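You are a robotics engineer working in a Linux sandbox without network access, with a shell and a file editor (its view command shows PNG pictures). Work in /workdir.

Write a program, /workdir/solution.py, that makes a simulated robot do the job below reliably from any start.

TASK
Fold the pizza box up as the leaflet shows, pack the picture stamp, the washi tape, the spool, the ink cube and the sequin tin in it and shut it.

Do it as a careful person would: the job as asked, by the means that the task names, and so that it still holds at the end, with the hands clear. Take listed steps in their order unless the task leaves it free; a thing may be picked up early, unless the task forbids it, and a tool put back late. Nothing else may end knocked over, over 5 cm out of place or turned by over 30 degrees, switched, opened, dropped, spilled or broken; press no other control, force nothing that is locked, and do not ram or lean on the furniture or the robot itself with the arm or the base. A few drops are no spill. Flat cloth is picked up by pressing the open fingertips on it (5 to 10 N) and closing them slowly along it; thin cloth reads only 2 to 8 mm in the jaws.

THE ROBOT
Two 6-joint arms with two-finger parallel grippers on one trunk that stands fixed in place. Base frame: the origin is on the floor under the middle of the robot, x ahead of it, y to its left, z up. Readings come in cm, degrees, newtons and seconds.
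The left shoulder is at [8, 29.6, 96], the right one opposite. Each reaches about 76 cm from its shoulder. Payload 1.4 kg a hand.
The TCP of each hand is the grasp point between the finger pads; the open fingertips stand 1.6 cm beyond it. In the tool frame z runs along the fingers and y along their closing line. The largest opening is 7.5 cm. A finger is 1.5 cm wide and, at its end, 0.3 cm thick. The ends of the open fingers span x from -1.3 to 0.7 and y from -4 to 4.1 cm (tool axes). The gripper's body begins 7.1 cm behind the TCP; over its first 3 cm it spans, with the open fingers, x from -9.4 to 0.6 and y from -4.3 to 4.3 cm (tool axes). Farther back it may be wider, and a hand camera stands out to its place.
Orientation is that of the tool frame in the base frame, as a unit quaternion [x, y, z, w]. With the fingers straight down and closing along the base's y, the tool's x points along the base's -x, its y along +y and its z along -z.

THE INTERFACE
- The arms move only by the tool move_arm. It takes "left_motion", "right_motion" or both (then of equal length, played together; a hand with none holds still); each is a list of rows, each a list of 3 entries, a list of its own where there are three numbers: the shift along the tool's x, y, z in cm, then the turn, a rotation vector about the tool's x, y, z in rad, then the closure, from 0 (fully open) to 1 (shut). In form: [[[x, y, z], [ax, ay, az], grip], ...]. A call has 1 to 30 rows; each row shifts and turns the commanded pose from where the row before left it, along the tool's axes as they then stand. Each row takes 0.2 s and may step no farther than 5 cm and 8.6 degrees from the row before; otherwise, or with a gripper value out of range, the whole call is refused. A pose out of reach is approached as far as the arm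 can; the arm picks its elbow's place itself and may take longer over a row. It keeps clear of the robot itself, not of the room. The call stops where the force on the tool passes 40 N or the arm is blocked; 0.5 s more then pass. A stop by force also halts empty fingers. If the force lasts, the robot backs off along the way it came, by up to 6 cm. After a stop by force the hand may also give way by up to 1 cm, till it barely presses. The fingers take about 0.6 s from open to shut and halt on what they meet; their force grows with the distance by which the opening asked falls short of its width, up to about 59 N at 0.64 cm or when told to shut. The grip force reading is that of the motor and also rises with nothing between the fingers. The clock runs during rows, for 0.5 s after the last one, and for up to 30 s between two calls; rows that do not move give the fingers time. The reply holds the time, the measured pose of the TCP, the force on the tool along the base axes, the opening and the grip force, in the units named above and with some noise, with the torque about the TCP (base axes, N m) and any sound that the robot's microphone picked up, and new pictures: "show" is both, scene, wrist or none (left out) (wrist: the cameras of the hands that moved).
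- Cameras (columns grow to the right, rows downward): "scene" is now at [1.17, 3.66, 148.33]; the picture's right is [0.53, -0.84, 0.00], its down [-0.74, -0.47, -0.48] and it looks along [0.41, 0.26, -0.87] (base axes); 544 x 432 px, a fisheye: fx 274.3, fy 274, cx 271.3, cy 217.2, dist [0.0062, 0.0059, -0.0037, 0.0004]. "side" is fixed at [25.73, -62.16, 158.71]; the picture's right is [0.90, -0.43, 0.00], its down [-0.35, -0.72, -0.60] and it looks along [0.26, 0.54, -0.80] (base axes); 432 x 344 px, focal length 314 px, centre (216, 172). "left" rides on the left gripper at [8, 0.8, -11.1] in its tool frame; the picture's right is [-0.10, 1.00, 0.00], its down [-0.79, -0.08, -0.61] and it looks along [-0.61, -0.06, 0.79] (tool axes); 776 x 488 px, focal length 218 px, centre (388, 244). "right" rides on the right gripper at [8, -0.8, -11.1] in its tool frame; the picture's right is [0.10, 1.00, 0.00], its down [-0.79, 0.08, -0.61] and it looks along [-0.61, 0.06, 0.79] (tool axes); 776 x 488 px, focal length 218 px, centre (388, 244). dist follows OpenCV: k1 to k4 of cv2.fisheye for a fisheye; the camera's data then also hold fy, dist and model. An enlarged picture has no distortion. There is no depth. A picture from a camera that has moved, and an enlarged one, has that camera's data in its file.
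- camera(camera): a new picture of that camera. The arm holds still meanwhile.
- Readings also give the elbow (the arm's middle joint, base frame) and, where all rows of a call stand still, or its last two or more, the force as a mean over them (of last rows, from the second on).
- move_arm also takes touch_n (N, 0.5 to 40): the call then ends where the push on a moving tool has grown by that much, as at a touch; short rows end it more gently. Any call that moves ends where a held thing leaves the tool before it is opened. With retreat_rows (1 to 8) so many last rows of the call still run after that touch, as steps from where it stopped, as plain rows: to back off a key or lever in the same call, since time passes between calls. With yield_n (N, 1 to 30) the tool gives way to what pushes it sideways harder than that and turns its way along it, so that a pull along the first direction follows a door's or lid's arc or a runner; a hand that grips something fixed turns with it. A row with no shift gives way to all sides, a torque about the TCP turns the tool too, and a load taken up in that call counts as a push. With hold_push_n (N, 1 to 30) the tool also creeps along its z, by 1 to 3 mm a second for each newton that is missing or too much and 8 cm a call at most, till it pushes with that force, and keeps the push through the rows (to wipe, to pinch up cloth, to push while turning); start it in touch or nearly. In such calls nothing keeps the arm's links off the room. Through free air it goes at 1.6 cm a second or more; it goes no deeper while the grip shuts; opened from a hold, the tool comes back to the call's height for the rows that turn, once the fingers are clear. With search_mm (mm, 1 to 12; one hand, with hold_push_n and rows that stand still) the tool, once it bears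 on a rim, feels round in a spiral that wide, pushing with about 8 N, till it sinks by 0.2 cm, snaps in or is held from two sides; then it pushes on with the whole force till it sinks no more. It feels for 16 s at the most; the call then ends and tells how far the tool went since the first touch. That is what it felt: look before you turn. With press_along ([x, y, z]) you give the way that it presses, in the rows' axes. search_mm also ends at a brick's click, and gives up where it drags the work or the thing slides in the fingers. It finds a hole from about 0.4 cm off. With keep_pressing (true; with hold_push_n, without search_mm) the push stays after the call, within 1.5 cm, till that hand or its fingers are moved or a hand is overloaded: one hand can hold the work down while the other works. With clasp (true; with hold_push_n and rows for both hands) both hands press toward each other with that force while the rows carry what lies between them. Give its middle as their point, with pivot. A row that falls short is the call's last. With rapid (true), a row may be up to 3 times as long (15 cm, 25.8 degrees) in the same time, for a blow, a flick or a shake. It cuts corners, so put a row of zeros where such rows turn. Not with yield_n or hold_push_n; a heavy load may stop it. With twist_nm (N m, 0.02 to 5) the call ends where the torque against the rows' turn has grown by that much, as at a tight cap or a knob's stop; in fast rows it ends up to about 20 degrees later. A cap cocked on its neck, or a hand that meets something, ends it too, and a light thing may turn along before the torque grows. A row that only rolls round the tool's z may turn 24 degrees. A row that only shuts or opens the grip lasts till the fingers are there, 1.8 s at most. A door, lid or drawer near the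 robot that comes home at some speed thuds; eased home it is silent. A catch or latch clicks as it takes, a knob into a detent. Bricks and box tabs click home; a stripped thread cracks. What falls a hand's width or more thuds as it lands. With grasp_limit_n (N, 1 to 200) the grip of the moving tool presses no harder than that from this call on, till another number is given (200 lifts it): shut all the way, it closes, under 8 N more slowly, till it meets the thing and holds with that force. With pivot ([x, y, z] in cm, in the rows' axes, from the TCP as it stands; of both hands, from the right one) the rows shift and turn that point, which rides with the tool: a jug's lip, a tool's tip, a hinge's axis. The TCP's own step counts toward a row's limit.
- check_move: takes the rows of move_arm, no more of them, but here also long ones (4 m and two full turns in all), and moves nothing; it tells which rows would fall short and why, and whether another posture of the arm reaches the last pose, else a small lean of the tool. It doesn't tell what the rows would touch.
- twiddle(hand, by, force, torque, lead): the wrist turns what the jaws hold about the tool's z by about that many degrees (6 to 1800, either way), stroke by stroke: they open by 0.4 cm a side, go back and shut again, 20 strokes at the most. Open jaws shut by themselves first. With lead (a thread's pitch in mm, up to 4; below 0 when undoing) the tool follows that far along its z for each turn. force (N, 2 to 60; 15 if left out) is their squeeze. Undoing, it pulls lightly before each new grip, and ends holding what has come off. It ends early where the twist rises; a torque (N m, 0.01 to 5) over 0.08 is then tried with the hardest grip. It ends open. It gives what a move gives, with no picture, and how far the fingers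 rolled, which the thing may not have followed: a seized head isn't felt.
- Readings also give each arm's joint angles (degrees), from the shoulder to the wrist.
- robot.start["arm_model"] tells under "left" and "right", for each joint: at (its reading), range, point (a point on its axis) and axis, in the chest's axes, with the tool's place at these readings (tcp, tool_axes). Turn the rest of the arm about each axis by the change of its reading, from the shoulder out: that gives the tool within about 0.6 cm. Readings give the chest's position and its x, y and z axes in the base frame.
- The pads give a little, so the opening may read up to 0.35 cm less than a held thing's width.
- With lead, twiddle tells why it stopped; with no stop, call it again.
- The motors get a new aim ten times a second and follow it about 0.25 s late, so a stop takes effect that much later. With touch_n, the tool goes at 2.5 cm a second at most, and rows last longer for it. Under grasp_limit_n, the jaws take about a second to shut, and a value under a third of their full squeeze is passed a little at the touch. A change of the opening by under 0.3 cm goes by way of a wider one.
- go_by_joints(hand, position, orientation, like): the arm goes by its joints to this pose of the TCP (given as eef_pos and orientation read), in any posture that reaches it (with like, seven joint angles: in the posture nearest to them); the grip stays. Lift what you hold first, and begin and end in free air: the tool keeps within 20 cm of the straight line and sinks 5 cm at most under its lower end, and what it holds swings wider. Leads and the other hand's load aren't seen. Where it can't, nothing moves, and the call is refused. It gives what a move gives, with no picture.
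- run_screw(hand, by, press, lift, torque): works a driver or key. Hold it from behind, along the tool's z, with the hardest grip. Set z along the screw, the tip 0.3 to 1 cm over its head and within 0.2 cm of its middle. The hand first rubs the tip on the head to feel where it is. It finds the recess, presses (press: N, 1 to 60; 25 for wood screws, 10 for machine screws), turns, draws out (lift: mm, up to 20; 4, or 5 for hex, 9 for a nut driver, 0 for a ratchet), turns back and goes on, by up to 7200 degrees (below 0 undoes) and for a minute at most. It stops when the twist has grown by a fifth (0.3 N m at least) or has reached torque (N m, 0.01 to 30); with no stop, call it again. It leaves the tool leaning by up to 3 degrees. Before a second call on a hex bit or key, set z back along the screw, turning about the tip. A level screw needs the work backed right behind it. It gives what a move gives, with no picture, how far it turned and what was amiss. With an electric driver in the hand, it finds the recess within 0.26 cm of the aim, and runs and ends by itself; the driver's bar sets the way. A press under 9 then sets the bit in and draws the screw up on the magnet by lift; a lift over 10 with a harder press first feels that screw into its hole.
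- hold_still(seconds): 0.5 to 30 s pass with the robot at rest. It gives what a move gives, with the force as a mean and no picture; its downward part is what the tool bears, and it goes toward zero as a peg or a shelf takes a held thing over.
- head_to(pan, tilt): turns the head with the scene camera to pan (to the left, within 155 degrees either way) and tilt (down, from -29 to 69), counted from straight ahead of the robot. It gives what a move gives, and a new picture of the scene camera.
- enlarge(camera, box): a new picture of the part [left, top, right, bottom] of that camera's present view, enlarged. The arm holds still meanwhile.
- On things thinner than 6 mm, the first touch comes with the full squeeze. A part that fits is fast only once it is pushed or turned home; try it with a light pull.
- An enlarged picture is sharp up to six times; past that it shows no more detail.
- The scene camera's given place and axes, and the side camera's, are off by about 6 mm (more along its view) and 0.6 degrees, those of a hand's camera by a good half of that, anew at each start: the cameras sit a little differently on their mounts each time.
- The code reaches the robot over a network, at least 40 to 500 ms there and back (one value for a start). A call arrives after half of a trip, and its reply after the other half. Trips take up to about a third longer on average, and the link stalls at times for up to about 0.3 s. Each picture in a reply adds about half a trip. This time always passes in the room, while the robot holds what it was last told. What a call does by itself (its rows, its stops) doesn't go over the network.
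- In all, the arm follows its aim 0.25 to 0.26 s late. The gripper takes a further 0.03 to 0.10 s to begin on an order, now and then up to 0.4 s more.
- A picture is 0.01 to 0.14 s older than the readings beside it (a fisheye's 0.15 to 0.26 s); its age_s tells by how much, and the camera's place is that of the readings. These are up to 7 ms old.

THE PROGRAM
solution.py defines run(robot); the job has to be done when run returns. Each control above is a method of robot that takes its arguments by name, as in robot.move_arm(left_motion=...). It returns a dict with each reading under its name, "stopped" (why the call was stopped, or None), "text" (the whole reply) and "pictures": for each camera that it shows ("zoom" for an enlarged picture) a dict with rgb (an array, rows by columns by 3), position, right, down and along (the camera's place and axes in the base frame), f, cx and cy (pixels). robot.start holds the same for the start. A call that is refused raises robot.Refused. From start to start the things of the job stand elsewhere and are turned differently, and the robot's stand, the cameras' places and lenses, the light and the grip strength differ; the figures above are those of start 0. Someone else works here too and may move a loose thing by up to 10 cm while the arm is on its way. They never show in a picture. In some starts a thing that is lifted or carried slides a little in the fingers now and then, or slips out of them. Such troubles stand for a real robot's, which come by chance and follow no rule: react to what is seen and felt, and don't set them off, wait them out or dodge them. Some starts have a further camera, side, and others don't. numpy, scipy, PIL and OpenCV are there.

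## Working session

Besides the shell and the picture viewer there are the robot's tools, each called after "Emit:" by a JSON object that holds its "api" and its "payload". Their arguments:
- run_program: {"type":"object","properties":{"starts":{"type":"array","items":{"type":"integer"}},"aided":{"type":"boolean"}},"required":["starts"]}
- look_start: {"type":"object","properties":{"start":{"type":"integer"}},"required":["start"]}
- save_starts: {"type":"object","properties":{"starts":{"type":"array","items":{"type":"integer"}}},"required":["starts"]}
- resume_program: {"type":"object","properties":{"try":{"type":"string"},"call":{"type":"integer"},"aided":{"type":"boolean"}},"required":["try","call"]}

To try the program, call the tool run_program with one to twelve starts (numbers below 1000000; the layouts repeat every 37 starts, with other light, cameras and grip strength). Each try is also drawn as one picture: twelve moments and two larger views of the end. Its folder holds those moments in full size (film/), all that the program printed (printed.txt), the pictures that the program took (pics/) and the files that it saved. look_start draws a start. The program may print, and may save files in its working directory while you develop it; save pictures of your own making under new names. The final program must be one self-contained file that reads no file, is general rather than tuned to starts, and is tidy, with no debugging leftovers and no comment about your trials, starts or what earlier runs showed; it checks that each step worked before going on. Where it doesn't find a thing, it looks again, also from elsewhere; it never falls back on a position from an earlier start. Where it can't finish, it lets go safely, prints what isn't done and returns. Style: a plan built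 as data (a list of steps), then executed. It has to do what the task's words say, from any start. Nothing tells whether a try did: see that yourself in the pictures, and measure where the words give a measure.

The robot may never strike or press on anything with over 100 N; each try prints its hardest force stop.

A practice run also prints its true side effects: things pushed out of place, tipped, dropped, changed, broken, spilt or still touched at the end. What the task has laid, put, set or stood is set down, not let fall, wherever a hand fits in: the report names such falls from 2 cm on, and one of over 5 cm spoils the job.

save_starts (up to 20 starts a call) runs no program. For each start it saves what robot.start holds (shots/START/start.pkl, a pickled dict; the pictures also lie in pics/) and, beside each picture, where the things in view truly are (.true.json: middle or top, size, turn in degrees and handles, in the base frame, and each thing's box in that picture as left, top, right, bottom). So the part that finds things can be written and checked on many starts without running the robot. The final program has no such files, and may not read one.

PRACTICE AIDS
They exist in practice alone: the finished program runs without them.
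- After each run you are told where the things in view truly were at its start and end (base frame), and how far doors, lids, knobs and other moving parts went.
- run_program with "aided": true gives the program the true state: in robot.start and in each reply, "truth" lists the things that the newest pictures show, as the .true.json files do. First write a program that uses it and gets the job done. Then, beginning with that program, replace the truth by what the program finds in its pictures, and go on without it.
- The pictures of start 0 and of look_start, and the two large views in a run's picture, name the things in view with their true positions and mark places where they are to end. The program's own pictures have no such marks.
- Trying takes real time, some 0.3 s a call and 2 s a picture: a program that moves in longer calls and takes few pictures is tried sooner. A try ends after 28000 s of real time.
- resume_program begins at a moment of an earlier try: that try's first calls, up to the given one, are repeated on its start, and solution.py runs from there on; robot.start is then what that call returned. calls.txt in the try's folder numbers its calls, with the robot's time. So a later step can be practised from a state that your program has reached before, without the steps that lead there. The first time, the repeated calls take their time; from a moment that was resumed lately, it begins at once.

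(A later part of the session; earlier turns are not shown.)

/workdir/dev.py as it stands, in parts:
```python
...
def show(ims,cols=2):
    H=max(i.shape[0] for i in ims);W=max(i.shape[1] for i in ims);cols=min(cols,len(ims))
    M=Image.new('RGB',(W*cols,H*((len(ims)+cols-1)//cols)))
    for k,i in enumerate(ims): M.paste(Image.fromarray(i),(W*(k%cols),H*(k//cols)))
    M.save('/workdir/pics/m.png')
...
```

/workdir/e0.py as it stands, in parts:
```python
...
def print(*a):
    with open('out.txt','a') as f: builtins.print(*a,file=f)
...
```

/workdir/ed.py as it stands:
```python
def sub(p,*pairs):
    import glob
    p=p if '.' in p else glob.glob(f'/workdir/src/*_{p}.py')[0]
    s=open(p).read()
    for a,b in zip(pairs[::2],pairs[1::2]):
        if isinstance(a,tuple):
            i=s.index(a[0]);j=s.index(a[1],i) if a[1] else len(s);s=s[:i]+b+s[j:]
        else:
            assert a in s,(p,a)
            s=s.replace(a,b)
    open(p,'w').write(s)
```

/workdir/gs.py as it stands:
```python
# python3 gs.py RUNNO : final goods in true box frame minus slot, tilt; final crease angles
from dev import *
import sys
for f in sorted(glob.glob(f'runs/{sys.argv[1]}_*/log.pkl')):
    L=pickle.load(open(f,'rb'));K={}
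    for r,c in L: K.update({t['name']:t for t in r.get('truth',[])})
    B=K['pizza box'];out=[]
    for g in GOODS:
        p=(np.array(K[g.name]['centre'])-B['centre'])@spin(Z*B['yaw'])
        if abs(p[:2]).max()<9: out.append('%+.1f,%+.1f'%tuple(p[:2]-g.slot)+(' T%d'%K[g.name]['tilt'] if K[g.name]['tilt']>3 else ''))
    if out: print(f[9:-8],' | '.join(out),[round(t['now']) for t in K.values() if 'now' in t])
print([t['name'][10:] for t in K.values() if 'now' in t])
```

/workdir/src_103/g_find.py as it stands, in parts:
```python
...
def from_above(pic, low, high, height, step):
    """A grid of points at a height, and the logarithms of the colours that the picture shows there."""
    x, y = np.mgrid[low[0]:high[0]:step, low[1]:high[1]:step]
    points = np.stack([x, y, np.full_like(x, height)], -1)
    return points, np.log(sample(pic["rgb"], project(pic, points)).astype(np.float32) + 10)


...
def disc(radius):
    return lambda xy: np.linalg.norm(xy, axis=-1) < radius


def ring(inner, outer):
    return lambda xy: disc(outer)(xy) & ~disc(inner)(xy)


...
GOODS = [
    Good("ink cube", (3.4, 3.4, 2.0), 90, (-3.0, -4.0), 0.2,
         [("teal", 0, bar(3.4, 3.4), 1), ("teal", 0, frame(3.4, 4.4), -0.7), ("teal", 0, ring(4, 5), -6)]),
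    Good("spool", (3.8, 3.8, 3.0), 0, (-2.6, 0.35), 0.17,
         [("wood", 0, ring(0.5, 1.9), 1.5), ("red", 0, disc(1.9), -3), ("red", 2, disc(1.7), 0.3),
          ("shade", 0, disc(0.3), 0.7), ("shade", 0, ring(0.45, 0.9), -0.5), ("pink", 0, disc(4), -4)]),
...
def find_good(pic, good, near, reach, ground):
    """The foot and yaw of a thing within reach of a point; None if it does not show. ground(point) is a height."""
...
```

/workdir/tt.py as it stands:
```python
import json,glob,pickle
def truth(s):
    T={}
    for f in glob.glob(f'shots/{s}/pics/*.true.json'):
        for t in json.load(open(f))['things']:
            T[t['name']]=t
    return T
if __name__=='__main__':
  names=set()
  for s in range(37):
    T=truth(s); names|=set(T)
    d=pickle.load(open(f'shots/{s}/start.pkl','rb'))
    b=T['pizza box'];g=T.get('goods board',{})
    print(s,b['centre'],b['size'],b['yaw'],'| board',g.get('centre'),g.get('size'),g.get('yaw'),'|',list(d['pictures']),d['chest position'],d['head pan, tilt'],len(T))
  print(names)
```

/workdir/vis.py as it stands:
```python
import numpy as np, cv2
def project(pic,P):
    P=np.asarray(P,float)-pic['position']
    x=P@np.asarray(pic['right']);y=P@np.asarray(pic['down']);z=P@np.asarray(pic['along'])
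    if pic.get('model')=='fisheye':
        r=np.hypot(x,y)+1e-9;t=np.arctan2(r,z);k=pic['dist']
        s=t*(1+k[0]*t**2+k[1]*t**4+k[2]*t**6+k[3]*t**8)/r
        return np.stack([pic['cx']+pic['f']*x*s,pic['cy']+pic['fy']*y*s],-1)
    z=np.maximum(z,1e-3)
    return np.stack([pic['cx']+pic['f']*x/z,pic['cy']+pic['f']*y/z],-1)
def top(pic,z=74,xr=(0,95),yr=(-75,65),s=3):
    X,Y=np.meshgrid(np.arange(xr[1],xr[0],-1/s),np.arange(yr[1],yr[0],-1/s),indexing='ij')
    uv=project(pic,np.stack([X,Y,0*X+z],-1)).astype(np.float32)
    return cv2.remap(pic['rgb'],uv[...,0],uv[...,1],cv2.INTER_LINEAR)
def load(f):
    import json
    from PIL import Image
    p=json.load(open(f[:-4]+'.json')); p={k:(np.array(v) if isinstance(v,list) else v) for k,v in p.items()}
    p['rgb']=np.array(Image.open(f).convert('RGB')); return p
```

```bash
cd /workdir && cat src/w_main.py && cat src/g_pack.py
```

```text
# The job.

FINGERTIPS = [300, 165, 476, 275]
PARKED = {name: (vec(32, 42 * s, 97), hand_turn(20 * s, 20, 20 * s), WIDEST) for name, s in (("left", 1), ("right", -1))}


class Job:
    """What is known of the table, the box and the goods, and the work on them."""

    def __init__(self, robot):
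        self.robot, self.body = robot, Body(robot)
        self.box = self.room = self.resting = self.taken = None
        self.drift, self.doubt = (2, 2, 4), (0.7, 0.7, 0.6, 3, 3, 2)
        self.spans, self.formerly = {}, []
        self.parked = set()
        self.goods, self.packed = {}, {}

    def overview(self, pan=0):
        self.let_go()
        return self.robot.head_to(pan=pan, tilt=62)["pictures"]["scene"]

    def close_up(self, point):
        scene = self.overview()
        u, v = np.clip(project(scene, point), 85, np.array(scene["rgb"].shape[1::-1]) - 85).astype(int).tolist()
        return self.robot.enlarge(camera="scene", box=[u - 80, v - 80, u + 80, v + 80])["pictures"]["zoom"]

    def picture(self, arm):
        pic = arm.view(self.robot.camera(camera=arm.name)["pictures"][arm.name])
        return shifted(pic, arm.tip, arm.error_at(*arm.pose()))

    def in_box(self, point):
        return abs(self.box.local(point)[:2]).max() < 8

    def ground(self, point):
        return TABLE + CARD if self.in_box(point) else BOARD_TOP if self.room.off_board(point) < 0.3 else TABLE

    def survey(self):
        """Finds the blank and the table's edges from above, and then lets each hand find its own errors."""
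        found = next(filter(None, (find_layout(self.overview(pan)) for pan in (0, -20, 20))), None)
        if not found:
            raise Trouble("the flat box or the goods board is not to be seen")
        self.box, self.room = found
        rough, sightings = place_of(self.box), []
        for arm in sorted(self.body.arms, key=lambda arm: np.linalg.norm(arm.pivots[0] - self.box.point(0, 4))):
            self.park(self.other(arm))
            pics = []
            for aside in (20, 0, -20, 45, -45):
                self.go(arm, arm.pointing(self.box.point(0, 4), aside))
                pics.append(self.robot.enlarge(camera=arm.name, box=FINGERTIPS)["pictures"]["zoom"])
                arm.mount = find_mount(arm, pics) if len(pics) > 2 else None
                if arm.mount is not None:
                    break
            else:
                raise Trouble(f"the {arm.name} camera does not show the fingertips")
            for pose in (None, *self.room.viewpoints(arm, self.box, 8)):
                if pose:
                    self.go(arm, pose)
                self.drift = (0.7, 0.7, 1.5) if pose else (2, 2, 4)
                if self.look(arm, views=[None]) if pose else self.look(arm):
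                    sightings.append((arm, arm.pose(), arm.error_at(*arm.pose()), place_of(self.box)))
                    self.box = placed(self.box, calibrate(self.body.arms, sightings, rough))
        self.doubt = (0.2, 0.2, 0.2, 0.7, 0.7, 0.35)

    def expect(self, changes, shift=1.0, swivel=2.5):
        """Notes what a move should have done. The next look seeks each crease between its old and its new angle."""
        for name, angle in changes.items():
            low, high = self.spans.get(name, (self.box[name] - 20, self.box[name] + 25))
            self.spans[name] = (min(low, angle - 20), max(high, angle + 25))
        if any(PANELS[name][0] in changes for name in changes):
            self.formerly.append({name: self.box[name] for name in changes})
        self.box = self.box.but(changes)
        self.drift = np.maximum(self.drift, (shift, shift, swivel))

    def glance(self, arm):
        """Fits the box to a new picture of a hand's camera: the box, the hand's error and how well they match."""
        pic = arm.view(self.robot.camera(camera=arm.name)["pictures"][arm.name])
        loose = {**dict(zip(("x", "y", "yaw"), self.drift)), **{name: 15 if name in self.spans else 1.5 for name in CREASES}}
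        error = arm.error_at(*arm.pose()) - 0.4 * arm.error
        fit = Fit(Sight(pic, self.box, self.room), self.box, arm.tip, error, self.doubt, loose)
        found = fit.solve(self.spans, self.formerly)
        if found[2].get("all", 0) < 0.65:
            fit.roam(5, 15)
            moved = fit.solve(self.spans, self.formerly)
            if moved[2].get("all", 0) > found[2].get("all", 0) + 0.05:
                return moved
        return found

    def look(self, arm, views=(None, 0, 45, -45)):
        """Measures the box with a hand's camera; from farther off and from other sides if it does not show well."""
        back = None
        for aside in views:
            if aside is not None:
                back = back or (*arm.true(*arm.command[:2]), arm.command[2])
                self.park(self.other(arm))
                doubted = np.mean([MIDDLES[NAMES.index(name)] for name in self.spans or ["floor"]], 0)
                self.go(arm, (*arm.pointing(self.box.point(*0.7 * doubted[:2]), aside)[:2], back[2]))
            box, error, match = self.glance(arm)
            if match.get("all", 0) > 0.55:
                break
            if len(views) == 1:
                return False
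        else:
            raise Trouble("the box does not look as it should")
        self.box, arm.error = box, arm.error + error - arm.error_at(*arm.pose())
        self.drift, self.formerly = (0.2, 0.2, 0.4), []
        self.spans = {name: span for name, span in self.spans.items() if match.get(name, 0) < 0.5}
        if back:
            self.go(arm, back)
        return True

    def in_room(self, pose):
        """Where a pose given for a box at the origin lies now."""
        spins, tips = spread(place_of(self.box)[None], pose[0][None])
        return tips[0, 0], spins[0] @ pose[1], pose[2]

    def other(self, arm):
        return self.body.arms[arm is self.body.left]

    def go(self, arm, pose):
        """Brings an arm to a pose, over everything that stands on the table."""
        self.unsteady(arm)
        self.parked.discard(arm)
        height = max(TABLE + 7, self.box.carry(MARK_AT, MARK_PANEL)[:, 2].max() + 2 if self.box else 0)
        tip, turn = arm.pose()
        if np.linalg.norm((pose[0] - tip)[:2]) < 4 and np.linalg.norm(unspin(turn.T @ pose[1])) < 8:
            height = pose[0][2]
        for pace in (4.4, 2, 1.2, 1.2):
            if self.body.travel(arm, pose, height, pace):
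                return
            self.body.wait(3)
            arm.halted(arm.command[2])
        raise Blocked(f"the {arm.name} arm could not get to its place")

    def park(self, arm):
        if arm not in self.parked:
            self.go(arm, PARKED[arm.name])
            self.parked.add(arm)

    def steady(self, arm, rest):
        """Has an arm press the box to the table, or keep out of the way if there is no rest for it."""
        if rest is None:
            self.park(arm)
        elif not self.resting or self.resting[:2] != (arm, rest.key):
            worker = self.other(arm)
            if hand_gap([self.in_room(pose) for pose in rest.poses], (worker.tip, worker.turn, 0)) < 8:
                self.park(worker)
            self.go(arm, self.in_room(rest.poses[0]))
            self.look(arm)
            tip, turn, width = self.in_room(rest.poses[1])
            if rest.key[0] == "press":
                self.body.move(arm, (tip + 0.7 * Z, turn, width), (tip + 0.15 * Z, turn, width),
                               *(arm.pressing((tip, turn, width), -force * Z) for force in (5, 10)), pace=1.5)
                self.body.hold_down(arm, 12)
            else:
                self.body.move(arm, self.in_room(rest.poses[0]), (tip, turn, width), *[(tip, turn, 0)] * 4, pace=1.5,
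                               grasp_limit_n=200)
            self.resting = (arm, rest.key, (tip, turn, width))

    def unsteady(self, arm, height=4.3):
        """Takes an arm off the box, if it steadies it."""
        if self.resting and self.resting[0] is arm:
            _, key, (tip, turn, width) = self.resting
            self.resting = None
            if key[0] == "press":
                self.body.move(arm, (tip + 0.7 * Z, turn, width), pace=1)
            else:
                self.body.move(arm, *[(tip, turn, width)] * 3, (tip + height * Z, turn, width), pace=1)

    def let_go(self):
        """Parks both arms. One that is blocked tries again after the other."""
        for arm in self.body.arms * 2:
            with suppress(Blocked, self.robot.Refused):
                self.park(arm)

    def shift_box(self, arm, way, goal):
        self.park(self.other(arm))
        self.go(arm, self.in_room(way.poses[0]))
        self.look(arm)
        move, start = self.body.move, place_of(self.box)
        over, on = map(self.in_room, way.poses)
        if way.key[0] == "press":
            step = (goal - start) * (1, 1, 0)
            goal = start + step
            pushed = [arm.pressing((on[0] + share * (step + 1.6 * unit(step)), *on[1:]), -Z * 11)
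                      for share in (0, 0, 0.25, 0.5, 0.75, 1, 1)]
            move(arm, over, (on[0] + 0.5 * Z, *on[1:]))
            move(arm, *pushed, (on[0] + step + 0.5 * Z, *on[1:]), pace=1.0)
            self.box = placed(self.box, goal)
        else:
            move(arm, over, on, (*on[:2], 0), grasp_limit_n=200)
            path = []
            for share in np.linspace(0, 1, 7):
                self.box = placed(self.box, start + share * wrap(goal - start))
                path.append((*self.in_room(way.poses[1])[:2], 0))
            move(arm, *path, pace=1.5, swing=5)
            move(arm, *[self.in_room(way.poses[1])] * 2)
        move(arm, self.in_room(way.poses[0]))
        self.expect({}, 1.5, 4)

    def ready(self, tasks, later):
        """One of the tasks with an arm, a way and a rest for it.

        The box is moved first if none can be reached, or if it has crept too near the table's edge.
        Where no place suits, the arms may go a little nearer to their limits.
        """
        arms, room = self.body.arms, self.room
        for moves_left in range(5, -1, -1):
            origin, here = placed(self.box, (0, 0, 0)), place_of(self.box)
            wanted, needed = [task.ways(origin) for task in tasks], tasks[0].next_ways(origin)
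            choices = ((task, room.choose(arms, ways, here, self.resting)) for task, ways in zip(tasks, wanted))
            choice = next(((task, *choice) for task, choice in choices if choice), None)
            if choice and room.footing(here[None])[0] > 4.5 and (not needed or room.choose(arms, needed, here)):
                return choice
            coming = [task.ways(origin) for task in later]
            found = moves_left and (room.better_place(arms, self.box, wanted, needed, coming)
                                    or needed and not choice and room.better_place(arms, self.box, wanted, None, coming))
            if found:
                self.shift_box(*found)
            elif choice:
                return choice
            elif room.slack > 6:
                break
            room.slack += 4 * (not found or moves_left == 2)
        raise Trouble(f"the {tasks[0].name} cannot be reached")

    def work(self, tasks, later):
        """Does the tasks of one step in whichever order suits. A way that turns out to be blocked is given up."""
        tasks, blocks = [task for task in tasks if not task.done(self)], 0
        while tasks:
            try:
                task, arm, way, rest = self.ready(tasks, later)
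                others = [other for other in tasks if other is not task]
                self.finish(task, arm, way, rest, others or later)
                tasks, self.room.barred, self.room.slack = others, set(), 0
            except Blocked:
                blocks += 1
                if blocks > 10:
                    raise
                self.room.barred.add(self.taken)
                self.let_go()
                self.expect({})

    def take(self, task, arm, way, rest):
        self.taken = arm, way.key, rest and rest.key
        task.approach(self, arm, way, rest)

    def poise(self, task, later):
        """Has the hands ready for an attempt, and chooses again if the box turns out to stand elsewhere."""
        for _ in range(3):
            _, arm, way, rest = self.ready([task], later)
            before = self.box.point(0, 0)
            if (arm, way.key, rest and rest.key) != self.taken or self.far_from(arm, way) or rest and not self.resting:
                self.take(task, arm, way, rest)
            if np.linalg.norm(self.box.point(0, 0) - before) < 1:
                break
        return arm, way

    def finish(self, task, arm, way, rest, later):
        """Attempts a task until it is seen to be done."""
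        self.take(task, arm, way, rest)
        for _ in range(task.attempts):
            if task.done(self):
                return
            arm, way = self.poise(task, later)
            stops = self.body.stops
            task.attempt(self, arm, way.key)
            if self.body.stops > stops:
                self.unsteady(self.other(arm))
            task.check(self, arm, way)
        if not task.done(self):
            raise Trouble(f"the {task.name} did not come right in {task.attempts} attempts")

    def far_from(self, arm, way):
        return np.linalg.norm(self.in_room(way.poses[0])[0] - arm.tip) > 4


def make_plan():
    """The steps in the leaflet's order: what each is called, and its tasks."""
    packing = [Pack(good) for good in GOODS]
    return [
        ("stand the sides up", [Fold(f"{hand} side", 5.13, 62, 140) for hand in ("right", "left")]),
        ("crease the sides", [PressSide(f"{hand} side") for hand in ("right", "left")]),
        ("turn the ears in", [TurnEar(f"{hand} {end} ear", *angles)
                              for end, *angles in (("back", 85, 163), ("front", 82, 157)) for hand in ("right", "left")]),
        ("raise the front wall", [RaiseFront()]),
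        ("roll the inner wall into its slots", [RollIn()]),
        ("stand the wings up", [Fold(f"{hand} wing", 4.28, 87, 163, (-2, 0, 2)) for hand in ("right", "left")]),
        ("stand the flap up", [Fold("flap", 4.18, 51, 83, (-3, 0, 3), 3)]),
        ("pack the goods", packing),
        ("set right any that have shifted", packing),
        ("raise the back wall", [LiftLid()]),
        ("shut the lid", [ShutLid()]),
        ("press the tabs home", [PressRidge()]),
    ]


def run(robot):
    job, plan = Job(robot), make_plan()
    finished = 0
    try:
        job.survey()
        for task in dict.fromkeys(task for _, tasks in plan for task in tasks):
            task.prepare(job)
        for title, tasks in plan:
            job.work(tasks, next((later for _, later in plan[finished:] if later is not tasks), []))
            finished += 1
            print("done:", title)
    except (Trouble, robot.Refused) as trouble:
        print(f"stopped, as {trouble}; not done:", ", ".join(title for title, _ in plan[finished:]))
    job.let_go()
    if len(job.parked) < 2:
        print("not done: an arm could not be drawn back")
# Packing.


def rim(good, foot, yaw):
    """Points around the top of a thing."""
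    length, width, height = good.size
    ways = np.array([toward(angle) for angle in range(0, 360, 15)])
    if good.symmetry:
        ways /= abs(ways).max(1, keepdims=True)
    return foot + (ways * (length / 2, width / 2, 0)) @ spin(-Z * yaw) + height * Z


def half_size(good):
    """Half the extent of a packed thing, along the box's x and y."""
    return vec(*good.size[1::-1]) / 2


def fits(good, place, low=(-6.5, -6.4), high=(6.5, 8.9)):
    """Whether a thing at this place in the box leaves room for the wings, the flap and the back wall."""
    return ((place - half_size(good) > low) & (place + half_size(good) < high)).all(-1)


class Pack(Task):
    """Picks a thing up from above, carries it over the wall and sets it down at its place in the box."""

    attempts = 7

    def __init__(self, good):
        self.good, self.name = good, good.name
        self.job, self.shy, self.checks, self.laid = None, 0.0, 0, False

    def prepare(self, job):
        self.job = job
        self.seek()

    def done(self, job):
        return self.name in job.packed

    def spot(self, pic, near, reach):
        found = find_good(pic, self.good, near, reach, self.job.ground)
        if found:
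            self.job.goods[self.name] = found
        return found

    def seek(self):
        """Finds the thing with the head camera: where it was, on the board, in the box or between the two."""
        job = self.job
        board, box = vec(*job.room.board[:2], TABLE), job.box.point(0, 0)
        for near in (*job.goods.get(self.name, ())[:1], board, box, (board + box) / 2):
            if self.spot(job.close_up(near), near, 22):
                return
        arm = job.body.left
        for near in (board, box):
            job.go(arm, arm.pointing(near))
            if self.spot(job.picture(arm), near, 22):
                return
        raise Trouble(f"the {self.name} is not to be seen")

    def width(self, yaw):
        return self.good.size[yaw % 180 == 90]

    @staticmethod
    def grip(foot, yaw, lean, width, rise=0.0):
        tip = foot + toward(yaw) * (sin(lean) - 0.5) + Z * (0.35 + 0.6 * sin(lean) + rise)
        return tip, hand_turn(yaw, lean, yaw), width

    def pick_turn(self, arm, key):
        """The hand's best yaw and lean to take the thing so that it can be set down in a way; None if there are none."""
        job = self.job
        foot, lies = job.goods[self.name]
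        others = [rim(good, *job.goods[good.name]) for good in GOODS if good is not self.good]
        points, options = np.vstack([raised_edges(job.box), *others]), []
        for yaw, tilt in product(lies + key[0] - 90 + np.arange(0, 360, min(180, self.good.symmetry) or 15), (0, 6, 12)):
            poses = [self.grip(foot, yaw, min(43, key[1] + tilt), self.width(key[0]) + 1.5, rise) for rise in (0, 7.5)]
            margin = min(map(arm.margin, poses))
            if margin > 0:
                hits = clashes(points, poses[0]) + clashes(points, (*poses[0][:2], self.width(key[0]) - 0.6))
                cost = 0.05 * abs(wrap(yaw - arm.bearing(foot))) + 0.7 * tilt + 2 * hits
                options.append((min(margin, 8) - cost, yaw, min(43, key[1] + tilt)))
        return max(options)[1:] if options else None

    def neighbours(self):
        """The rims of the things that are packed already, for a box at the origin."""
        return [rim(good, vec(*self.job.packed[good.name], TABLE + CARD), 90) for good in GOODS
                if good.name in self.job.packed]

    def slot(self):
        """The thing's place in the box, or the next best where a neighbour has come to lie too near."""
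        places = self.good.slot + 0.3 * np.array(list(product(range(-32, 33), repeat=2)))
        places = places[fits(self.good, places, (-5.6, -6.1), (5.6, 7.6))]
        merit = -0.35 * np.linalg.norm(places - self.good.slot, axis=1) ** 0.5
        for other in GOODS:
            if other is not self.good:
                gaps = abs(places - self.job.packed.get(other.name, other.slot)) - half_size(other) - half_size(self.good)
                gap = (gaps - (0.7, 0)).max(1)
                merit += np.minimum(gap, 0.9) if other.name in self.job.packed else 0.2 * np.minimum(gap, 0.5)
        return places[merit.argmax()]

    def ways(self, box):
        points, slot, ways = np.vstack([raised_edges(box), *self.neighbours()]), box.point(*self.slot(), CARD), []
        for key in product(range(0, 360, 90 if self.good.symmetry else 30), (5, 18, 26, 32)):
            poses = [self.grip(slot, *key, self.width(key[0]) + 0.9, rise) for rise in (8, 4, 0)]
            if not any(clashes(points, pose) for pose in poses):
                arms = [arm.name for arm in self.job.body.arms if self.pick_turn(arm, key)]
                ways.append(Way(key, poses, 0.2 * abs(key[1] - 18) + 3 * abs(cos(key[0])), None, arms))
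        return ways

    def approach(self, job, arm, way, rest):
        job.park(job.other(arm))

    def sight(self, arm, key):
        """Comes down over the thing, and sees it from two heights, whose parallax tells how far down it truly lies.

        Tells its foot and the hand's yaw and lean for it; None if it has moved or is out of reach.
        """
        job, feet, slopes = self.job, [], []
        for rise in (16, 7.5):
            foot, turn = job.goods[self.name][0], self.pick_turn(arm, key)
            if not turn:
                return None
            job.go(arm, arm.raised(self.grip(foot, *turn, WIDEST), foot[2] + rise))
            pic = job.picture(arm)
            if not self.spot(pic, foot, 14):
                return self.seek()
            feet.append(job.goods[self.name][0])
            line = feet[-1] + self.good.size[2] * Z - pic["position"]
            slopes.append(line / -line[2])
        if np.linalg.norm(feet[1] - feet[0]) > 1.5:
            return None
        (yaw, lean), parallax = turn, slopes[1] - slopes[0]
        if self.good.symmetry:
            yaw += (job.goods[self.name][1] - yaw + 45) % 90 - 45
        deeper = np.clip((feet[0] - feet[1]) @ parallax / (parallax @ parallax + 0.08), -1.0, 0.3)
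        return feet[1] + (deeper - self.shy) * slopes[1], yaw, lean

    def pick(self, arm, key):
        """Follows the thing until it lies still under the hand, and lifts it. Tells where and how it was taken."""
        move, taken = self.job.body.move, next(filter(None, (self.sight(arm, key) for _ in range(4))), None)
        if not taken:
            return None
        opening = self.width(key[0]) + (1.2 if self.job.in_box(taken[0]) else 2.4)
        down = self.lower(arm, taken, opening, 0.55)
        if down:
            move(arm, *[self.grip(*taken, 0)] * 8, grasp_limit_n=16)
        else:
            self.shy = min(0.6, self.shy + 0.3)
        held = down and self.holds(arm, key, 0.19 + 0.04 * self.checks)
        move(arm, *(self.grip(*taken, 0 if held else opening, rise) for rise in ((0, 0, 0, 7.5) if down else [7.5])), pace=1.5)
        return taken if held and self.holds(arm, key) else None

    def holds(self, arm, key, slack=0.5):
        return abs(arm.width - self.width(key[0]) + 0.1) < slack

    def lower(self, arm, where, width, lag):
        """Brings the fingertips down to a foot. Tells whether they got there, or have come to rest on something."""
        down = self.job.body.move(arm, *(self.grip(*where, width, rise) for rise in (4, 1, 0.4, 0, 0, 0)), pace=1)
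        return down and arm.tip[2] < arm.command[0][2] + lag

    def set_down(self, arm, where, anyhow=False):
        self.job.go(arm, self.grip(*where, 0, 7))
        opening = arm.width + 1
        if not (self.lower(arm, where, 0, 1.0) or anyhow):
            raise Blocked(f"the {self.name} cannot be set down at its place")
        self.job.body.move(arm, *[self.grip(*where, opening)] * 5, self.grip(*where, opening, 8), pace=1.2)

    def attempt(self, job, arm, key):
        def at_slot():
            return job.box.point(*self.slot(), CARD + self.shy), job.box["yaw"] + key[0], key[1]

        taken = self.pick(arm, key)
        if not taken:
            return
        self.laid = False
        try:
            job.go(arm, self.grip(*at_slot(), 0, 8))
            job.expect({}, 0.5, 1)
            job.look(arm)
            if self.holds(arm, key):
                self.set_down(arm, at_slot())
                job.goods[self.name] = (job.box.point(*self.slot(), CARD), job.box["yaw"] + 90)
                self.laid = True
        except Trouble:
            self.set_down(arm, taken, anyhow=True)
            raise

    def leaves_room(self, place):
        """Whether the thing leaves room for those that are still to come."""
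        slots = [vec(*good.slot) for good in GOODS if good is not self.good and good.name not in self.job.packed]
        return all(np.linalg.norm(place - slot) > min(5.7, np.linalg.norm(slot - self.good.slot)) - 0.7 for slot in slots)

    def check(self, job, arm, way):
        """Looks whether the thing lies well, and whether those that were packed before still do."""
        for aside in (0, 50, -50):
            job.go(arm, arm.pointing(job.goods[self.name][0], aside))
            if job.in_box(job.goods[self.name][0]):
                job.look(arm)
            pic = job.picture(arm)
            if self.spot(pic, job.goods[self.name][0], 10):
                break
        else:
            self.seek()
        for good in GOODS:
            found = good.name in job.packed and find_good(pic, good, job.box.point(*job.packed[good.name]), 5, job.ground)
            if found:
                job.goods[good.name], job.packed[good.name] = found, job.box.local(found[0])[:2]
                if not fits(good, job.packed[good.name], (-6.9, -6.8), (6.9, 9.3)):
                    del job.packed[good.name]
        self.checks += 1
        foot = job.goods[self.name][0]
        place = job.box.local(foot)[:2]
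        well = fits(self.good, place) and self.leaves_room(place) or np.linalg.norm(place - self.slot()) < 0.5
        if self.laid and well or job.in_box(foot) and self.checks > 4:
            job.packed[self.name] = place
        if len(job.packed) == len(GOODS):
            job.room.goods_height = 1.3
```

```bash
cd /workdir && cat src/x_*.py e0.py e.py; grep -c "other arm" runs/10[0156]_*/out.txt | grep -v ":0"; cat bs.sh
```

```text
import time,pickle
from PIL import Image
np.set_printoptions(precision=2,suppress=True,linewidth=170)
def tr(r):
    o=[]
    for t in r.get('truth',[]):
        n=t['name'].replace('pizza box','').strip().replace('right ','R').replace('left ','L').replace('front ','f').replace('back ','b').replace('lid w','w')
        if 'now' in t and abs(t['now'])>1.5: o.append(f"{n} {t['now']:.0f}")
        if n=='': o.append(f"{t['centre'][0]},{t['centre'][1]},{t['yaw']:.0f}"+(f" t{t['tilt']}" if t['tilt'] else ''))
    return '; '.join(sorted(o))
TN={'front wall':'front','wall top':'top','inner wall':'inner','back wall':'back','lid flap':'flap','right lid wing':'right wing','left lid wing':'left wing'}
def tbox(r,box=None):
    box=box or flat_box(0,0,0);ch={}
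    for t in r['truth']:
        n=t['name'].replace('pizza box','').strip()
        if n=='': ch.update(x=t['centre'][0],y=t['centre'][1],yaw=t['yaw'])
        elif 'now' in t: ch[TN.get(n,n)]=t['now']
    return box.but(ch)
def patch(robot):
    if 'arm_model' not in robot.start: robot.start['arm_model']=ARM_MODEL
def rep(b,arm,tag):
    print(tag,(arm.tip-arm.command[0]).round(1),arm.force.round(0),arm.width,b.reply[arm.name+'_grasp_force'],tr(b.reply),b.reply['stopped'] or '',*[l for l in b.reply['text'].split('\n') if 'sound' in l or 'click' in l or 'heard' in l])
ARM_MODEL= {'left': {'at': [11.4, 20.19, 0.0, 86.66, 73.43, 90.21, 11.26], 'range': [[-148.0, 173.0], [-88.0, 118.0], [0.0, 0.0], [2.0, 175.0], [-88.0, 88.0], [2.0, 178.0], [-118.0, 118.0]], 'point': [[6.0, 30.0, -4.09], [7.96, 29.6, 0.0], [7.96, 29.6, 0.0], [16.89, 27.8, 24.78], [41.58, 22.82, 23.42], [45.42, 22.05, 16.0], [41.53, 22.85, 12.49]], 'axis': [[0.0, 0.0, -1.0], [0.1977, 0.9803, 0.0], [0.0, 0.0, 0.0], [0.1977, 0.9803, 0.0], [0.1977, 0.9803, 0.0], [0.9802, -0.1977, -0.0049], [0.004, -0.0046, 1.0]], 'slides': [False, False, False, False, False, False, False], 'tcp': [37.08, 22.92, -0.59], 'tool_axes': [[-1.0, 0.0026, 0.004], [0.0026, 1.0, 0.0046], [-0.004, 0.0046, -1.0]]}, 'right': {'at': [45.01, 18.99, 0.0, 88.32, 72.58, 90.1, 44.83], 'range': [[-148.0, 173.0], [-88.0, 118.0], [0.0, 0.0], [2.0, 175.0], [-88.0, 88.0], [2.0, 178.0], [-118.0, 118.0]], 'point': [[6.0, -30.0, -4.09], [7.41, -28.58, 0.0], [7.41, -28.58, 0.0], [13.49, -22.51, 24.96], [31.29, -4.71, 23.4], [34.09, -1.9, 16.01], [31.31, -4.7, 12.47]], 'axis': [[0.0, 0.0, 1.0], [-0.7072, 0.707, 0.0], [0.0, 0.0, 0.0], [-0.7072, 0.707, 0.0], [-0.7072, 0.707, 0.0], [-0.707, -0.7072, -0.002], [0.0027, 0.0001, -1.0]], 'slides': [False, False,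 False, False, False, False, False], 'tcp': [26.94, -4.71, -0.64], 'tool_axes': [[-1.0, -0.0031, -0.0027], [-0.0031, 1.0, 0.0001], [0.0027, 0.0001, -1.0]]}}
LOG=[];DATA=[];PICS=[];CALLS=[0];LAST={}
import builtins,traceback
def print(*a):
    with open('out.txt','a') as f: builtins.print(*a,file=f)
_note=Body.note
def note(s,r):
    _note(s,r);LOG.append(({k:v for k,v in r.items() if k!='pictures'},{a.name:a.command for a in s.arms}))
    if r['stopped'] or 'out of reach' in r['text']: print('  !!',len(LOG),str(r['stopped'])[:60],[l[:80] for l in r['text'].split('\n') if 'out of reach' in l])
    if r.get('heard'): print('  ))',len(LOG),str(r['heard'])[:60])
Body.note=note
def flush():
    pickle.dump(LOG,open('log.pkl','wb'));pickle.dump(DATA,open('data.pkl','wb'));pickle.dump(PICS,open('pics.pkl','wb'))
def jpg(pic): return dict(pic,rgb=cv2.imencode('.jpg',pic['rgb'],[1,97])[1])
def short(s): return s.replace('right ','R').replace('left ','L').replace('front e','fe').replace('back e','be')
def known(T): return {TN.get(n,n):t['now'] for t in T if 'now' in t for n in [t['name'].replace('pizza box','').strip()]}
_glance=Job.glance
def glance(job,arm):
    d=dict(expected=dict(job.box),spans=dict(job.spans),drift=job.drift,tip=arm.tip,turn=arm.turn,before=arm.error_at(*arm.pose())-.4*arm.error,model=arm.error_at(*arm.pose())-arm.error,offsets={a.name:a.offsets for a in job.body.arms},arm=arm.name,call=len(LOG),width=arm.width,joints=arm.joints,room=dict(vars(job.room),barred=set()),
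           mounts={a.name:a.mount for a in job.body.arms},both={a.name:a.error for a in job.body.arms},resting=job.resting and (job.resting[0].name,*job.resting[1:]),commands={a.name:a.command for a in job.body.arms},clicks=job.body.clicks,goods=dict(job.goods))
    out=box,e,m=_glance(job,arm);r=job.robot.last;T=r.get('truth',[]);K=known(T)
    DATA.append(dict(d,pic=jpg(arm.view(r['pictures'][arm.name])),box=dict(box),error=e,truth=T,match=m,n=CALLS[0]))
    ch=[k for k in box if abs(wrap(box[k]-LAST.get(k,0)))>(.9 if k in('x','y') else 3)]
    LAST.update({k:box[k] for k in ch})
    bad=[f'{k} {box[k]:.0f}!={K[k]:.0f}' for k in K if abs(box[k]-K[k])>6]
    if ch or bad or m.get('all',0)<.65: print(f" L{len(DATA)-1} c{CALLS[0]}/{len(LOG)} t{job.body.reply['clock']:.0f} {arm.name[0]} m{m.get('all',0):.1f}",short(' '.join([f'{k} {box[k]:.0f}' for k in ch]+bad)))
    return out
Job.glance=glance
_sb=Job.shift_box
def sb(job,arm,way,goal):
    print('shift',arm.name,way.key,place_of(job.box).round(0),goal.round(0));_sb(job,arm,way,goal)
Job.shift_box=sb
class Counted:
    def __init__(s,r): s.r=r;s.start=r.start;s.Refused=r.Refused;patch(r)
    def __getattr__(s,n):
        def call(**k):
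            CALLS[0]+=1;s.last=r=getattr(s.r,n)(**k)
            if n in('head_to','enlarge') or n=='camera' and KEEP[0]: PICS.append(dict(n=CALLS[0],call=n,args=k,truth=r.get('truth'),pic=jpg(list(r['pictures'].values())[0])))
            return r
        return call
KEEP=[0]
_spot=Pack.spot
def spot(s,pic,near,reach):
    f=_spot(s,pic,near,reach);T={t['name']:t for t in s.job.robot.last.get('truth',[])}
    PICS.append(dict(n=CALLS[0],call='spot',good=s.name,near=near,reach=reach,found=f,truth=T,pic=jpg(pic)))
    print(' spot',CALLS[0],s.name,f and f[0].round(1),f and s.name in T and (f[0]-T[s.name]['centre'])[:2].round(1));return f
Pack.spot=spot
def resumed(robot,d):
    job=Job(robot);job.box=Box(d['box']);job.room=Room(0,0,0);vars(job.room).update(d['room']);job.drift=(.3,.3,1);job.doubt=(.2,.2,.2,.7,.7,.35);job.body.clicks=d['clicks'];job.goods=d['goods']
    for a in job.body.arms: a.mount=np.array(d['mounts'][a.name]);a.error=np.array(d['both'][a.name]);a.offsets=np.array(d['offsets'][a.name]);a.command=tuple(map(np.array,d['commands'][a.name]))
    if d['resting']: job.resting=(getattr(job.body,d['resting'][0]),d['resting'][1],tuple(map(np.array,d['resting'][2])))
    CALLS[0]=d['n'];return job
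def steps(job,first,last=99):
    plan=make_plan()
    for t in plan[7][1]: t.job=job
    for i in range(first,min(last,len(plan))):
        job.work(plan[i][1],[t for _,l in plan[i+1:i+2] for t in l if l is not plan[i][1]]);print('done',plan[i][0])
_run=run
def run(robot):
    try: main(Counted(robot))
    except Trouble as t: print('TROUBLE',t)
    except Exception: print(traceback.format_exc()[-900:])
    finally: flush()
_fa=Fold.attempt
def fa(s,job,arm,key): n=len(LOG);_fa(s,job,arm,key);print('V',s.name,s.slips%5,int(s.slips>0),arm.name,n,len(LOG))
Fold.attempt=fa
def main(robot): _run(robot)
_si=Pack.sight
def si(s,arm,key):
    r=_si(s,arm,key);print(' sight',arm.name[0],r and ((r[0]-s.job.goods[s.name][0]).round(1),round(r[2])));return r
Pack.sight=si
for R in runs/$1_*; do echo ${R#runs/} $(grep -c done: $R/out.txt) stops $(grep -c '!!' $R/out.txt) $(grep -o ' t[0-9]* ' $R/out.txt|tail -1) $(grep -E "^stopped|Error|TROUBLE" $R/out.txt|cut -c1-90); done; python3 gs.py $1
```

```bash
cd /workdir && cat > t61.py <<'E'
import pickle,glob,re,collections
for f in sorted(glob.glob('runs/09[5-9]_*/log.pkl')+glob.glob('runs/10[0-9]_*/log.pkl')):
    L=pickle.load(open(f,'rb'))
    k=[(i,[l[:150] for l in r['text'].split('\n') if 'other arm' in l][0]) for i,(r,c) in enumerate(L) if 'other arm' in r['text']]
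    if k: print(f,len(L),[i for i,_ in k],k[0][1])
E
python3 t61.py
cat > spots.py <<'E'
from dev import *
import glob
def load():
    S=[]
    for f in sorted(glob.glob('runs/10[0156]_*/pics.pkl')):
        for p in pickle.load(open(f,'rb')):
            if p['call']=='spot' and p['good'] in p['truth']: S.append(dict(p,run=f[5:-9]))
    return S
if __name__=='__main__':
    S=load();print(len(S));import collections;print(collections.Counter(p['good'] for p in S))
E
python3 spots.py; cat dev.py | head -40
```

```text
runs/096_start20/log.pkl 718 [328, 340, 341] stopped in row 4 (right hand): the force on the tool passed its limit at 46 N (the readings are from after the stop) (hand on the other arm); the comm
runs/096_start6/log.pkl 648 [264] stopped in row 4 (right hand): the force on the tool passed its limit at 40 N (the readings are from after the stop) (hand on the other arm); the comm
runs/096_start9/log.pkl 334 [323] stopped in row 3 (right hand): the force on the tool passed its limit at 40 N (the readings are from after the stop) (hand on the other arm); the comm
runs/106_start71/log.pkl 252 [203, 205, 206, 217, 219, 220, 231, 233, 234, 244] right hand out of reach, approached as far as the arm can: row 1 (row 1: the arm would meet the other arm; short by 0.3 cm and 1.0 degrees)
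1029
Counter({'spool': 249, 'washi tape': 224, 'ink cube': 204, 'sequin tin': 188, 'picture stamp': 164})
import glob,json,pickle,time
from PIL import Image
for f in sorted(glob.glob('/workdir/src/[a-w]_*.py')): exec(compile(open(f).read(),f,'exec'))
np.set_printoptions(precision=2,suppress=True,linewidth=170)
from vis import load
from tt import truth
def draw(box,pic,k=1):
    im=cv2.resize(pic['rgb'],None,fx=k,fy=k,interpolation=cv2.INTER_CUBIC)
    flat,panel,n,_,oc=Sight(pic,box).marks(box,pic)
    for (u,v),o in zip(project(pic,box.carry(flat,panel)),oc):
        cv2.circle(im,(int((u+.5)*k),int((v+.5)*k)),1,(0,0,255) if o else (255,0,0),-1)
    return im
def show(ims,cols=2):
    H=max(i.shape[0] for i in ims);W=max(i.shape[1] for i in ims);cols=min(cols,len(ims))
    M=Image.new('RGB',(W*cols,H*((len(ims)+cols-1)//cols)))
    for k,i in enumerate(ims): M.paste(Image.fromarray(i),(W*(k%cols),H*(k//cols)))
    M.save('/workdir/pics/m.png')
def truebox(s):
    T=truth(s);b=T['pizza box'];P=[];Q=[]
    for n,q in {'':(0,0),' right side':(10.71,0),' left side':(-10.71,0),' back wall':(0,11.24),' front wall':(0,-11.23),' inner wall':(0,-16.96),' lid':(0,21.92),' lid flap':(0,32.15),' right back ear':(10.7,11.18),' right front ear':(10.7,-11.24),' left front ear':(-10.7,-11.24),' right lid wing':(9.69,22.26)}.items():
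        if 'pizza box'+n in T: P.append(complex(*T['pizza box'+n]['centre'][:2]));Q.append(complex(*q))
    P=np.array(P);Q=np.array(Q);r=((P-P.mean())*np.conj(Q-Q.mean())).sum();r/=abs(r);c=P.mean()-r*Q.mean()
    return flat_box(c.real,c.imag,np.degrees(np.angle(r)))
```

```bash
cd /workdir && cp -r src src_106 && cat > p.py <<'E'
from ed import sub
sub('arm','''if "other arm" in (self.reply["stopped"] or ""):''','''if "other arm" in self.reply["text"]:''')
E
python3 p.py
cat > t62.py <<'E'
from dev import *
import dev,sys,spots,collections
from multiprocessing import Pool
cv2.setNumThreads(1)
names=sys.argv[1].split(',');gains=[float(g) for g in sys.argv[2].split(',')]
S=[p for p in spots.load() if any(n in p['good'] for n in names)]
SC=[0];_b=dev.best_cover
def b(*a,**k):
    r=_b(*a,**k);SC[0]=r[0];return r
dev.best_cover=b
def one(a):
    p,gain=S[a[0]],a[1];g=next(g for g in GOODS if g.name==p['good']);c=np.array(p['truth'][g.name]['centre'])
    pic=dict(p['pic'],rgb=(cv2.imdecode(p['pic']['rgb'],1)*gain).clip(0,255).astype(np.uint8))
    z=c[2]-g.size[2]/2
    f=find_good(pic,g._replace(least=-1),p['near'],p['reach'],lambda q:z)
    return np.linalg.norm((f[0]-c)[:2]),SC[0],g.least,(np.abs((c-p['near'])[:2]).max()<p['reach']+3)
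with Pool(2) as P:
  for gain in gains:
    R=np.array(P.map(one,[(i,gain) for i in range(len(S))],8),float)
    for n in names:
        k=np.array([n in p['good'] for p in S])&(R[:,3]>0);ok=R[:,0]<1.9
        miss=k&(R[:,1]<=R[:,2]);wrong=k&~miss&~ok
        print(gain,n,k.sum(),'score pct',np.percentile(R[k&ok,1],[1,5,25,50]).round(2),'miss',miss.sum(),dict(collections.Counter(S[i]['run'] for i in np.nonzero(miss)[0])),'wrong',[(S[i]['run'][4:],S[i]['n'],R[i,0].round(1),R[i,1].round(2)) for i in np.nonzero(wrong)[0]][:14],wrong.sum())
E
time python3 t62.py spool,tin 1,1.3 | sed 's/np.float64//g'
```

```text
1.0 spool 249 score pct [0.18 0.24 0.39 0.5 ] miss 3 {'105_start41': 1, '106_start43': 2} wrong [('start16', 784, (2.3), (0.71)), ('start16', 786, (2.1), (0.63)), ('start16', 795, (1.9), (0.59)), ('start21', 628, (2.0), (0.57)), ('start25', 984, (2.5), (0.56)), ('start25', 1003, (2.1), (0.4)), ('start25', 1005, (2.2), (0.37)), ('start25', 1016, (3.0), (0.56)), ('start34', 618, (2.7), (0.58)), ('start34', 620, (2.8), (0.57)), ('start30', 646, (2.0), (0.47)), ('start31', 664, (2.1), (0.48)), ('start31', 666, (2.1), (0.5)), ('start34', 608, (2.4), (0.54))] 47
1.0 tin 184 score pct [0.23 0.71 0.77 0.8 ] miss 4 {'100_start22': 1, '106_start64': 3} wrong [('start16', 808, (2.3), (0.77)), ('start16', 810, (2.2), (0.77)), ('start21', 662, (1.9), (0.79)), ('start25', 1018, (2.9), (0.84)), ('start25', 1021, (2.8), (0.86)), ('start25', 1033, (2.1), (0.83)), ('start27', 675, (2.2), (0.81)), ('start27', 677, (2.1), (0.86)), ('start21', 773, (1.9), (0.8)), ('start27', 649, (2.1), (0.9)), ('start30', 663, (2.0), (0.76)), ('start30', 665, (2.0), (0.77)), ('start41', 60, (1.9), (0.81)), ('start51', 707, (2.0), (0.78))] 15
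1.3 spool 249 score pct [0.19 0.25 0.36 0.46] miss 5 {'105_start41': 1, '106_start43': 4} wrong [('start16', 784, (2.3), (0.71)), ('start16', 786, (2.1), (0.62)), ('start16', 795, (1.9), (0.59)), ('start21', 628, (2.0), (0.57)), ('start25', 984, (2.5), (0.56)), ('start25', 1003, (2.1), (0.34)), ('start25', 1005, (2.2), (0.46)), ('start25', 1016, (3.0), (0.57)), ('start34', 618, (2.7), (0.59)), ('start34', 620, (2.8), (0.57)), ('start30', 646, (2.0), (0.49)), ('start31', 664, (2.1), (0.49)), ('start31', 666, (2.1), (0.5)), ('start34', 608, (2.4), (0.55))] 45
1.3 tin 184 score pct [0.18 0.61 0.77 0.81] miss 19 {'100_start17': 1, '100_start22': 2, '100_start25': 1, '100_start26': 1, '100_start9': 1, '101_start26': 1, '101_start31': 1, '101_start32': 1, '105_start217': 1, '105_start40': 1, '106_start43': 1, '106_start47': 1, '106_start53': 1, '106_start64': 3, '106_start65': 1, '106_start70': 1} wrong [('start16', 808, (2.3), (0.77)), ('start16', 810, (2.1), (0.77)), ('start21', 662, (1.9), (0.81)), ('start25', 1018, (2.9), (0.85)), ('start25', 1021, (2.8), (0.86)), ('start25', 1033, (2.1), (0.84)), ('start27', 675, (2.2), (0.8)), ('start27', 677, (2.2), (0.81)), ('start21', 773, (1.9), (0.8)), ('start27', 649, (2.1), (0.9)), ('start30', 663, (2.0), (0.79)), ('start30', 665, (2.0), (0.78)), ('start41', 60, (1.9), (0.84)), ('start51', 707, (2.0), (0.79))] 15
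real	0m27.849s
user	0m51.702s
sys	0m2.602s
```

```bash
cd /workdir && cat > t63.py <<'E'
from dev import *
import dev,spots,sys
S=[p for p in spots.load() if p['good']=='spool'];g=GOODS[1]
SC=[0];_b=dev.best_cover
def b(*a,**k):
    r=_b(*a,**k);SC[0]=r[0];return r
dev.best_cover=b
O=[]
for p in S:
    c=np.array(p['truth'][g.name]['centre']);pic=dict(p['pic'],rgb=cv2.imdecode(p['pic']['rgb'],1));z=c[2]-1.5
    f=find_good(pic,g._replace(least=-1),p['near'],p['reach'],lambda q:z)
    pts,logs=from_above(pic,f[0]-4.5,f[0]+4.5,z+3,.07);im=(np.exp(logs)-10).clip(0,255).astype(np.uint8)[:128,:128].copy()
    cv2.circle(im,(64,64),27,(0,255,0));cv2.putText(im,f"{p['run'][9:]} {p['n']} {SC[0]:.2f}",(1,10),0,.35,(0,0,255))
    O.append((SC[0],im))
O.sort(key=lambda o:o[0]);show([o[1] for o in O[:60]],10)
E
python3 t63.py
```

```text
(no output)
```

View /workdir/pics/m.png

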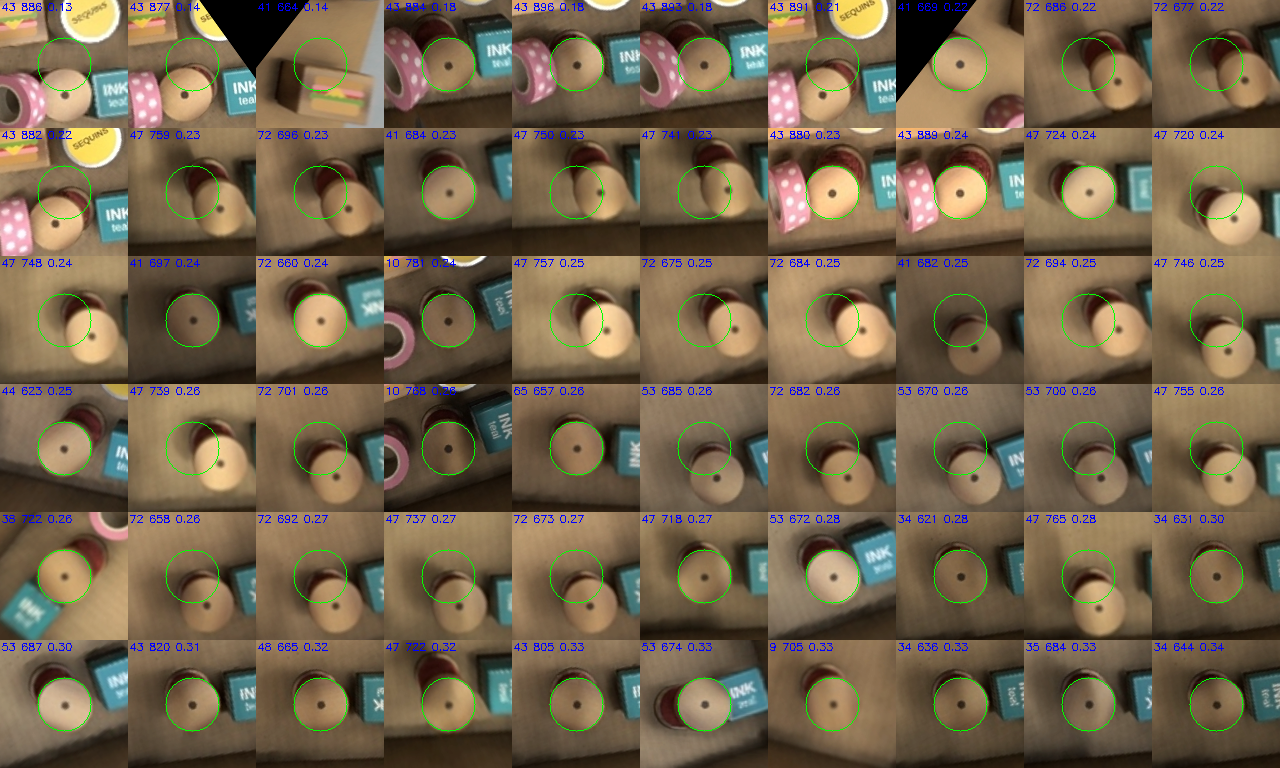

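```bash
cd /workdir && cat > p.py <<'E'
from ed import sub
sub('find','''          ("shade", 0, disc(0.3), 0.7), ("shade", 0, ring(0.45, 0.9), -0.5), ("pink", 0, disc(4), -4)]),''',
'''          ("hole", 0, disc(0.25), 0.7), ("pink", 0, disc(2.5), -4)]),''',
'def colours(logs):','def colours(logs, step):',
'''    signs = {"teal"''','''    around = ring(0.55, 0.9)(np.moveaxis(np.indices((27, 27)) - 13, 0, -1) * step).astype(np.uint8)
    glare = np.clip(10 * (logs[..., 1] - np.log(225)), 0, 1)
    signs = {"teal"''',
'10 * yellow - 0.6,','10 * yellow - 0.6 + 2 * glare,',
'''"shade": [0.4 - 1.2 * light],''','''"hole": [2.5 * (cv2.erode(light, around) - light) + 0.1],''',
'colours(logs) for','colours(logs, step) for')
E
python3 p.py; python3 t63.py;  python3 t62.py spool,tin 1,1.3,0.7 | sed 's/np.float64//g' | sed 's/wrong.*\]/wrong/'
```

```text
1.0 spool 249 score pct [0.27 0.37 0.56 0.64] miss 1 {'105_start41': 1} wrong 21
1.0 tin 184 score pct [0.3  0.72 0.77 0.8 ] miss 3 {'106_start64': 3} wrong 15
1.3 spool 249 score pct [0.2  0.33 0.45 0.59] miss 3 {'105_start41': 1, '106_start43': 2} wrong 21
1.3 tin 184 score pct [0.2  0.49 0.78 0.82] miss 15 {'100_start17': 1, '100_start22': 2, '100_start25': 1, '101_start32': 1, '105_start217': 1, '105_start40': 1, '106_start43': 1, '106_start47': 1, '106_start53': 1, '106_start64': 3, '106_start65': 1, '106_start70': 1} wrong 15
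0.7 spool 249 score pct [0.26 0.35 0.55 0.63] miss 1 {'105_start41': 1} wrong 21
0.7 tin 184 score pct [0.08 0.67 0.76 0.8 ] miss 4 {'100_start22': 1, '106_start64': 3} wrong 15
```

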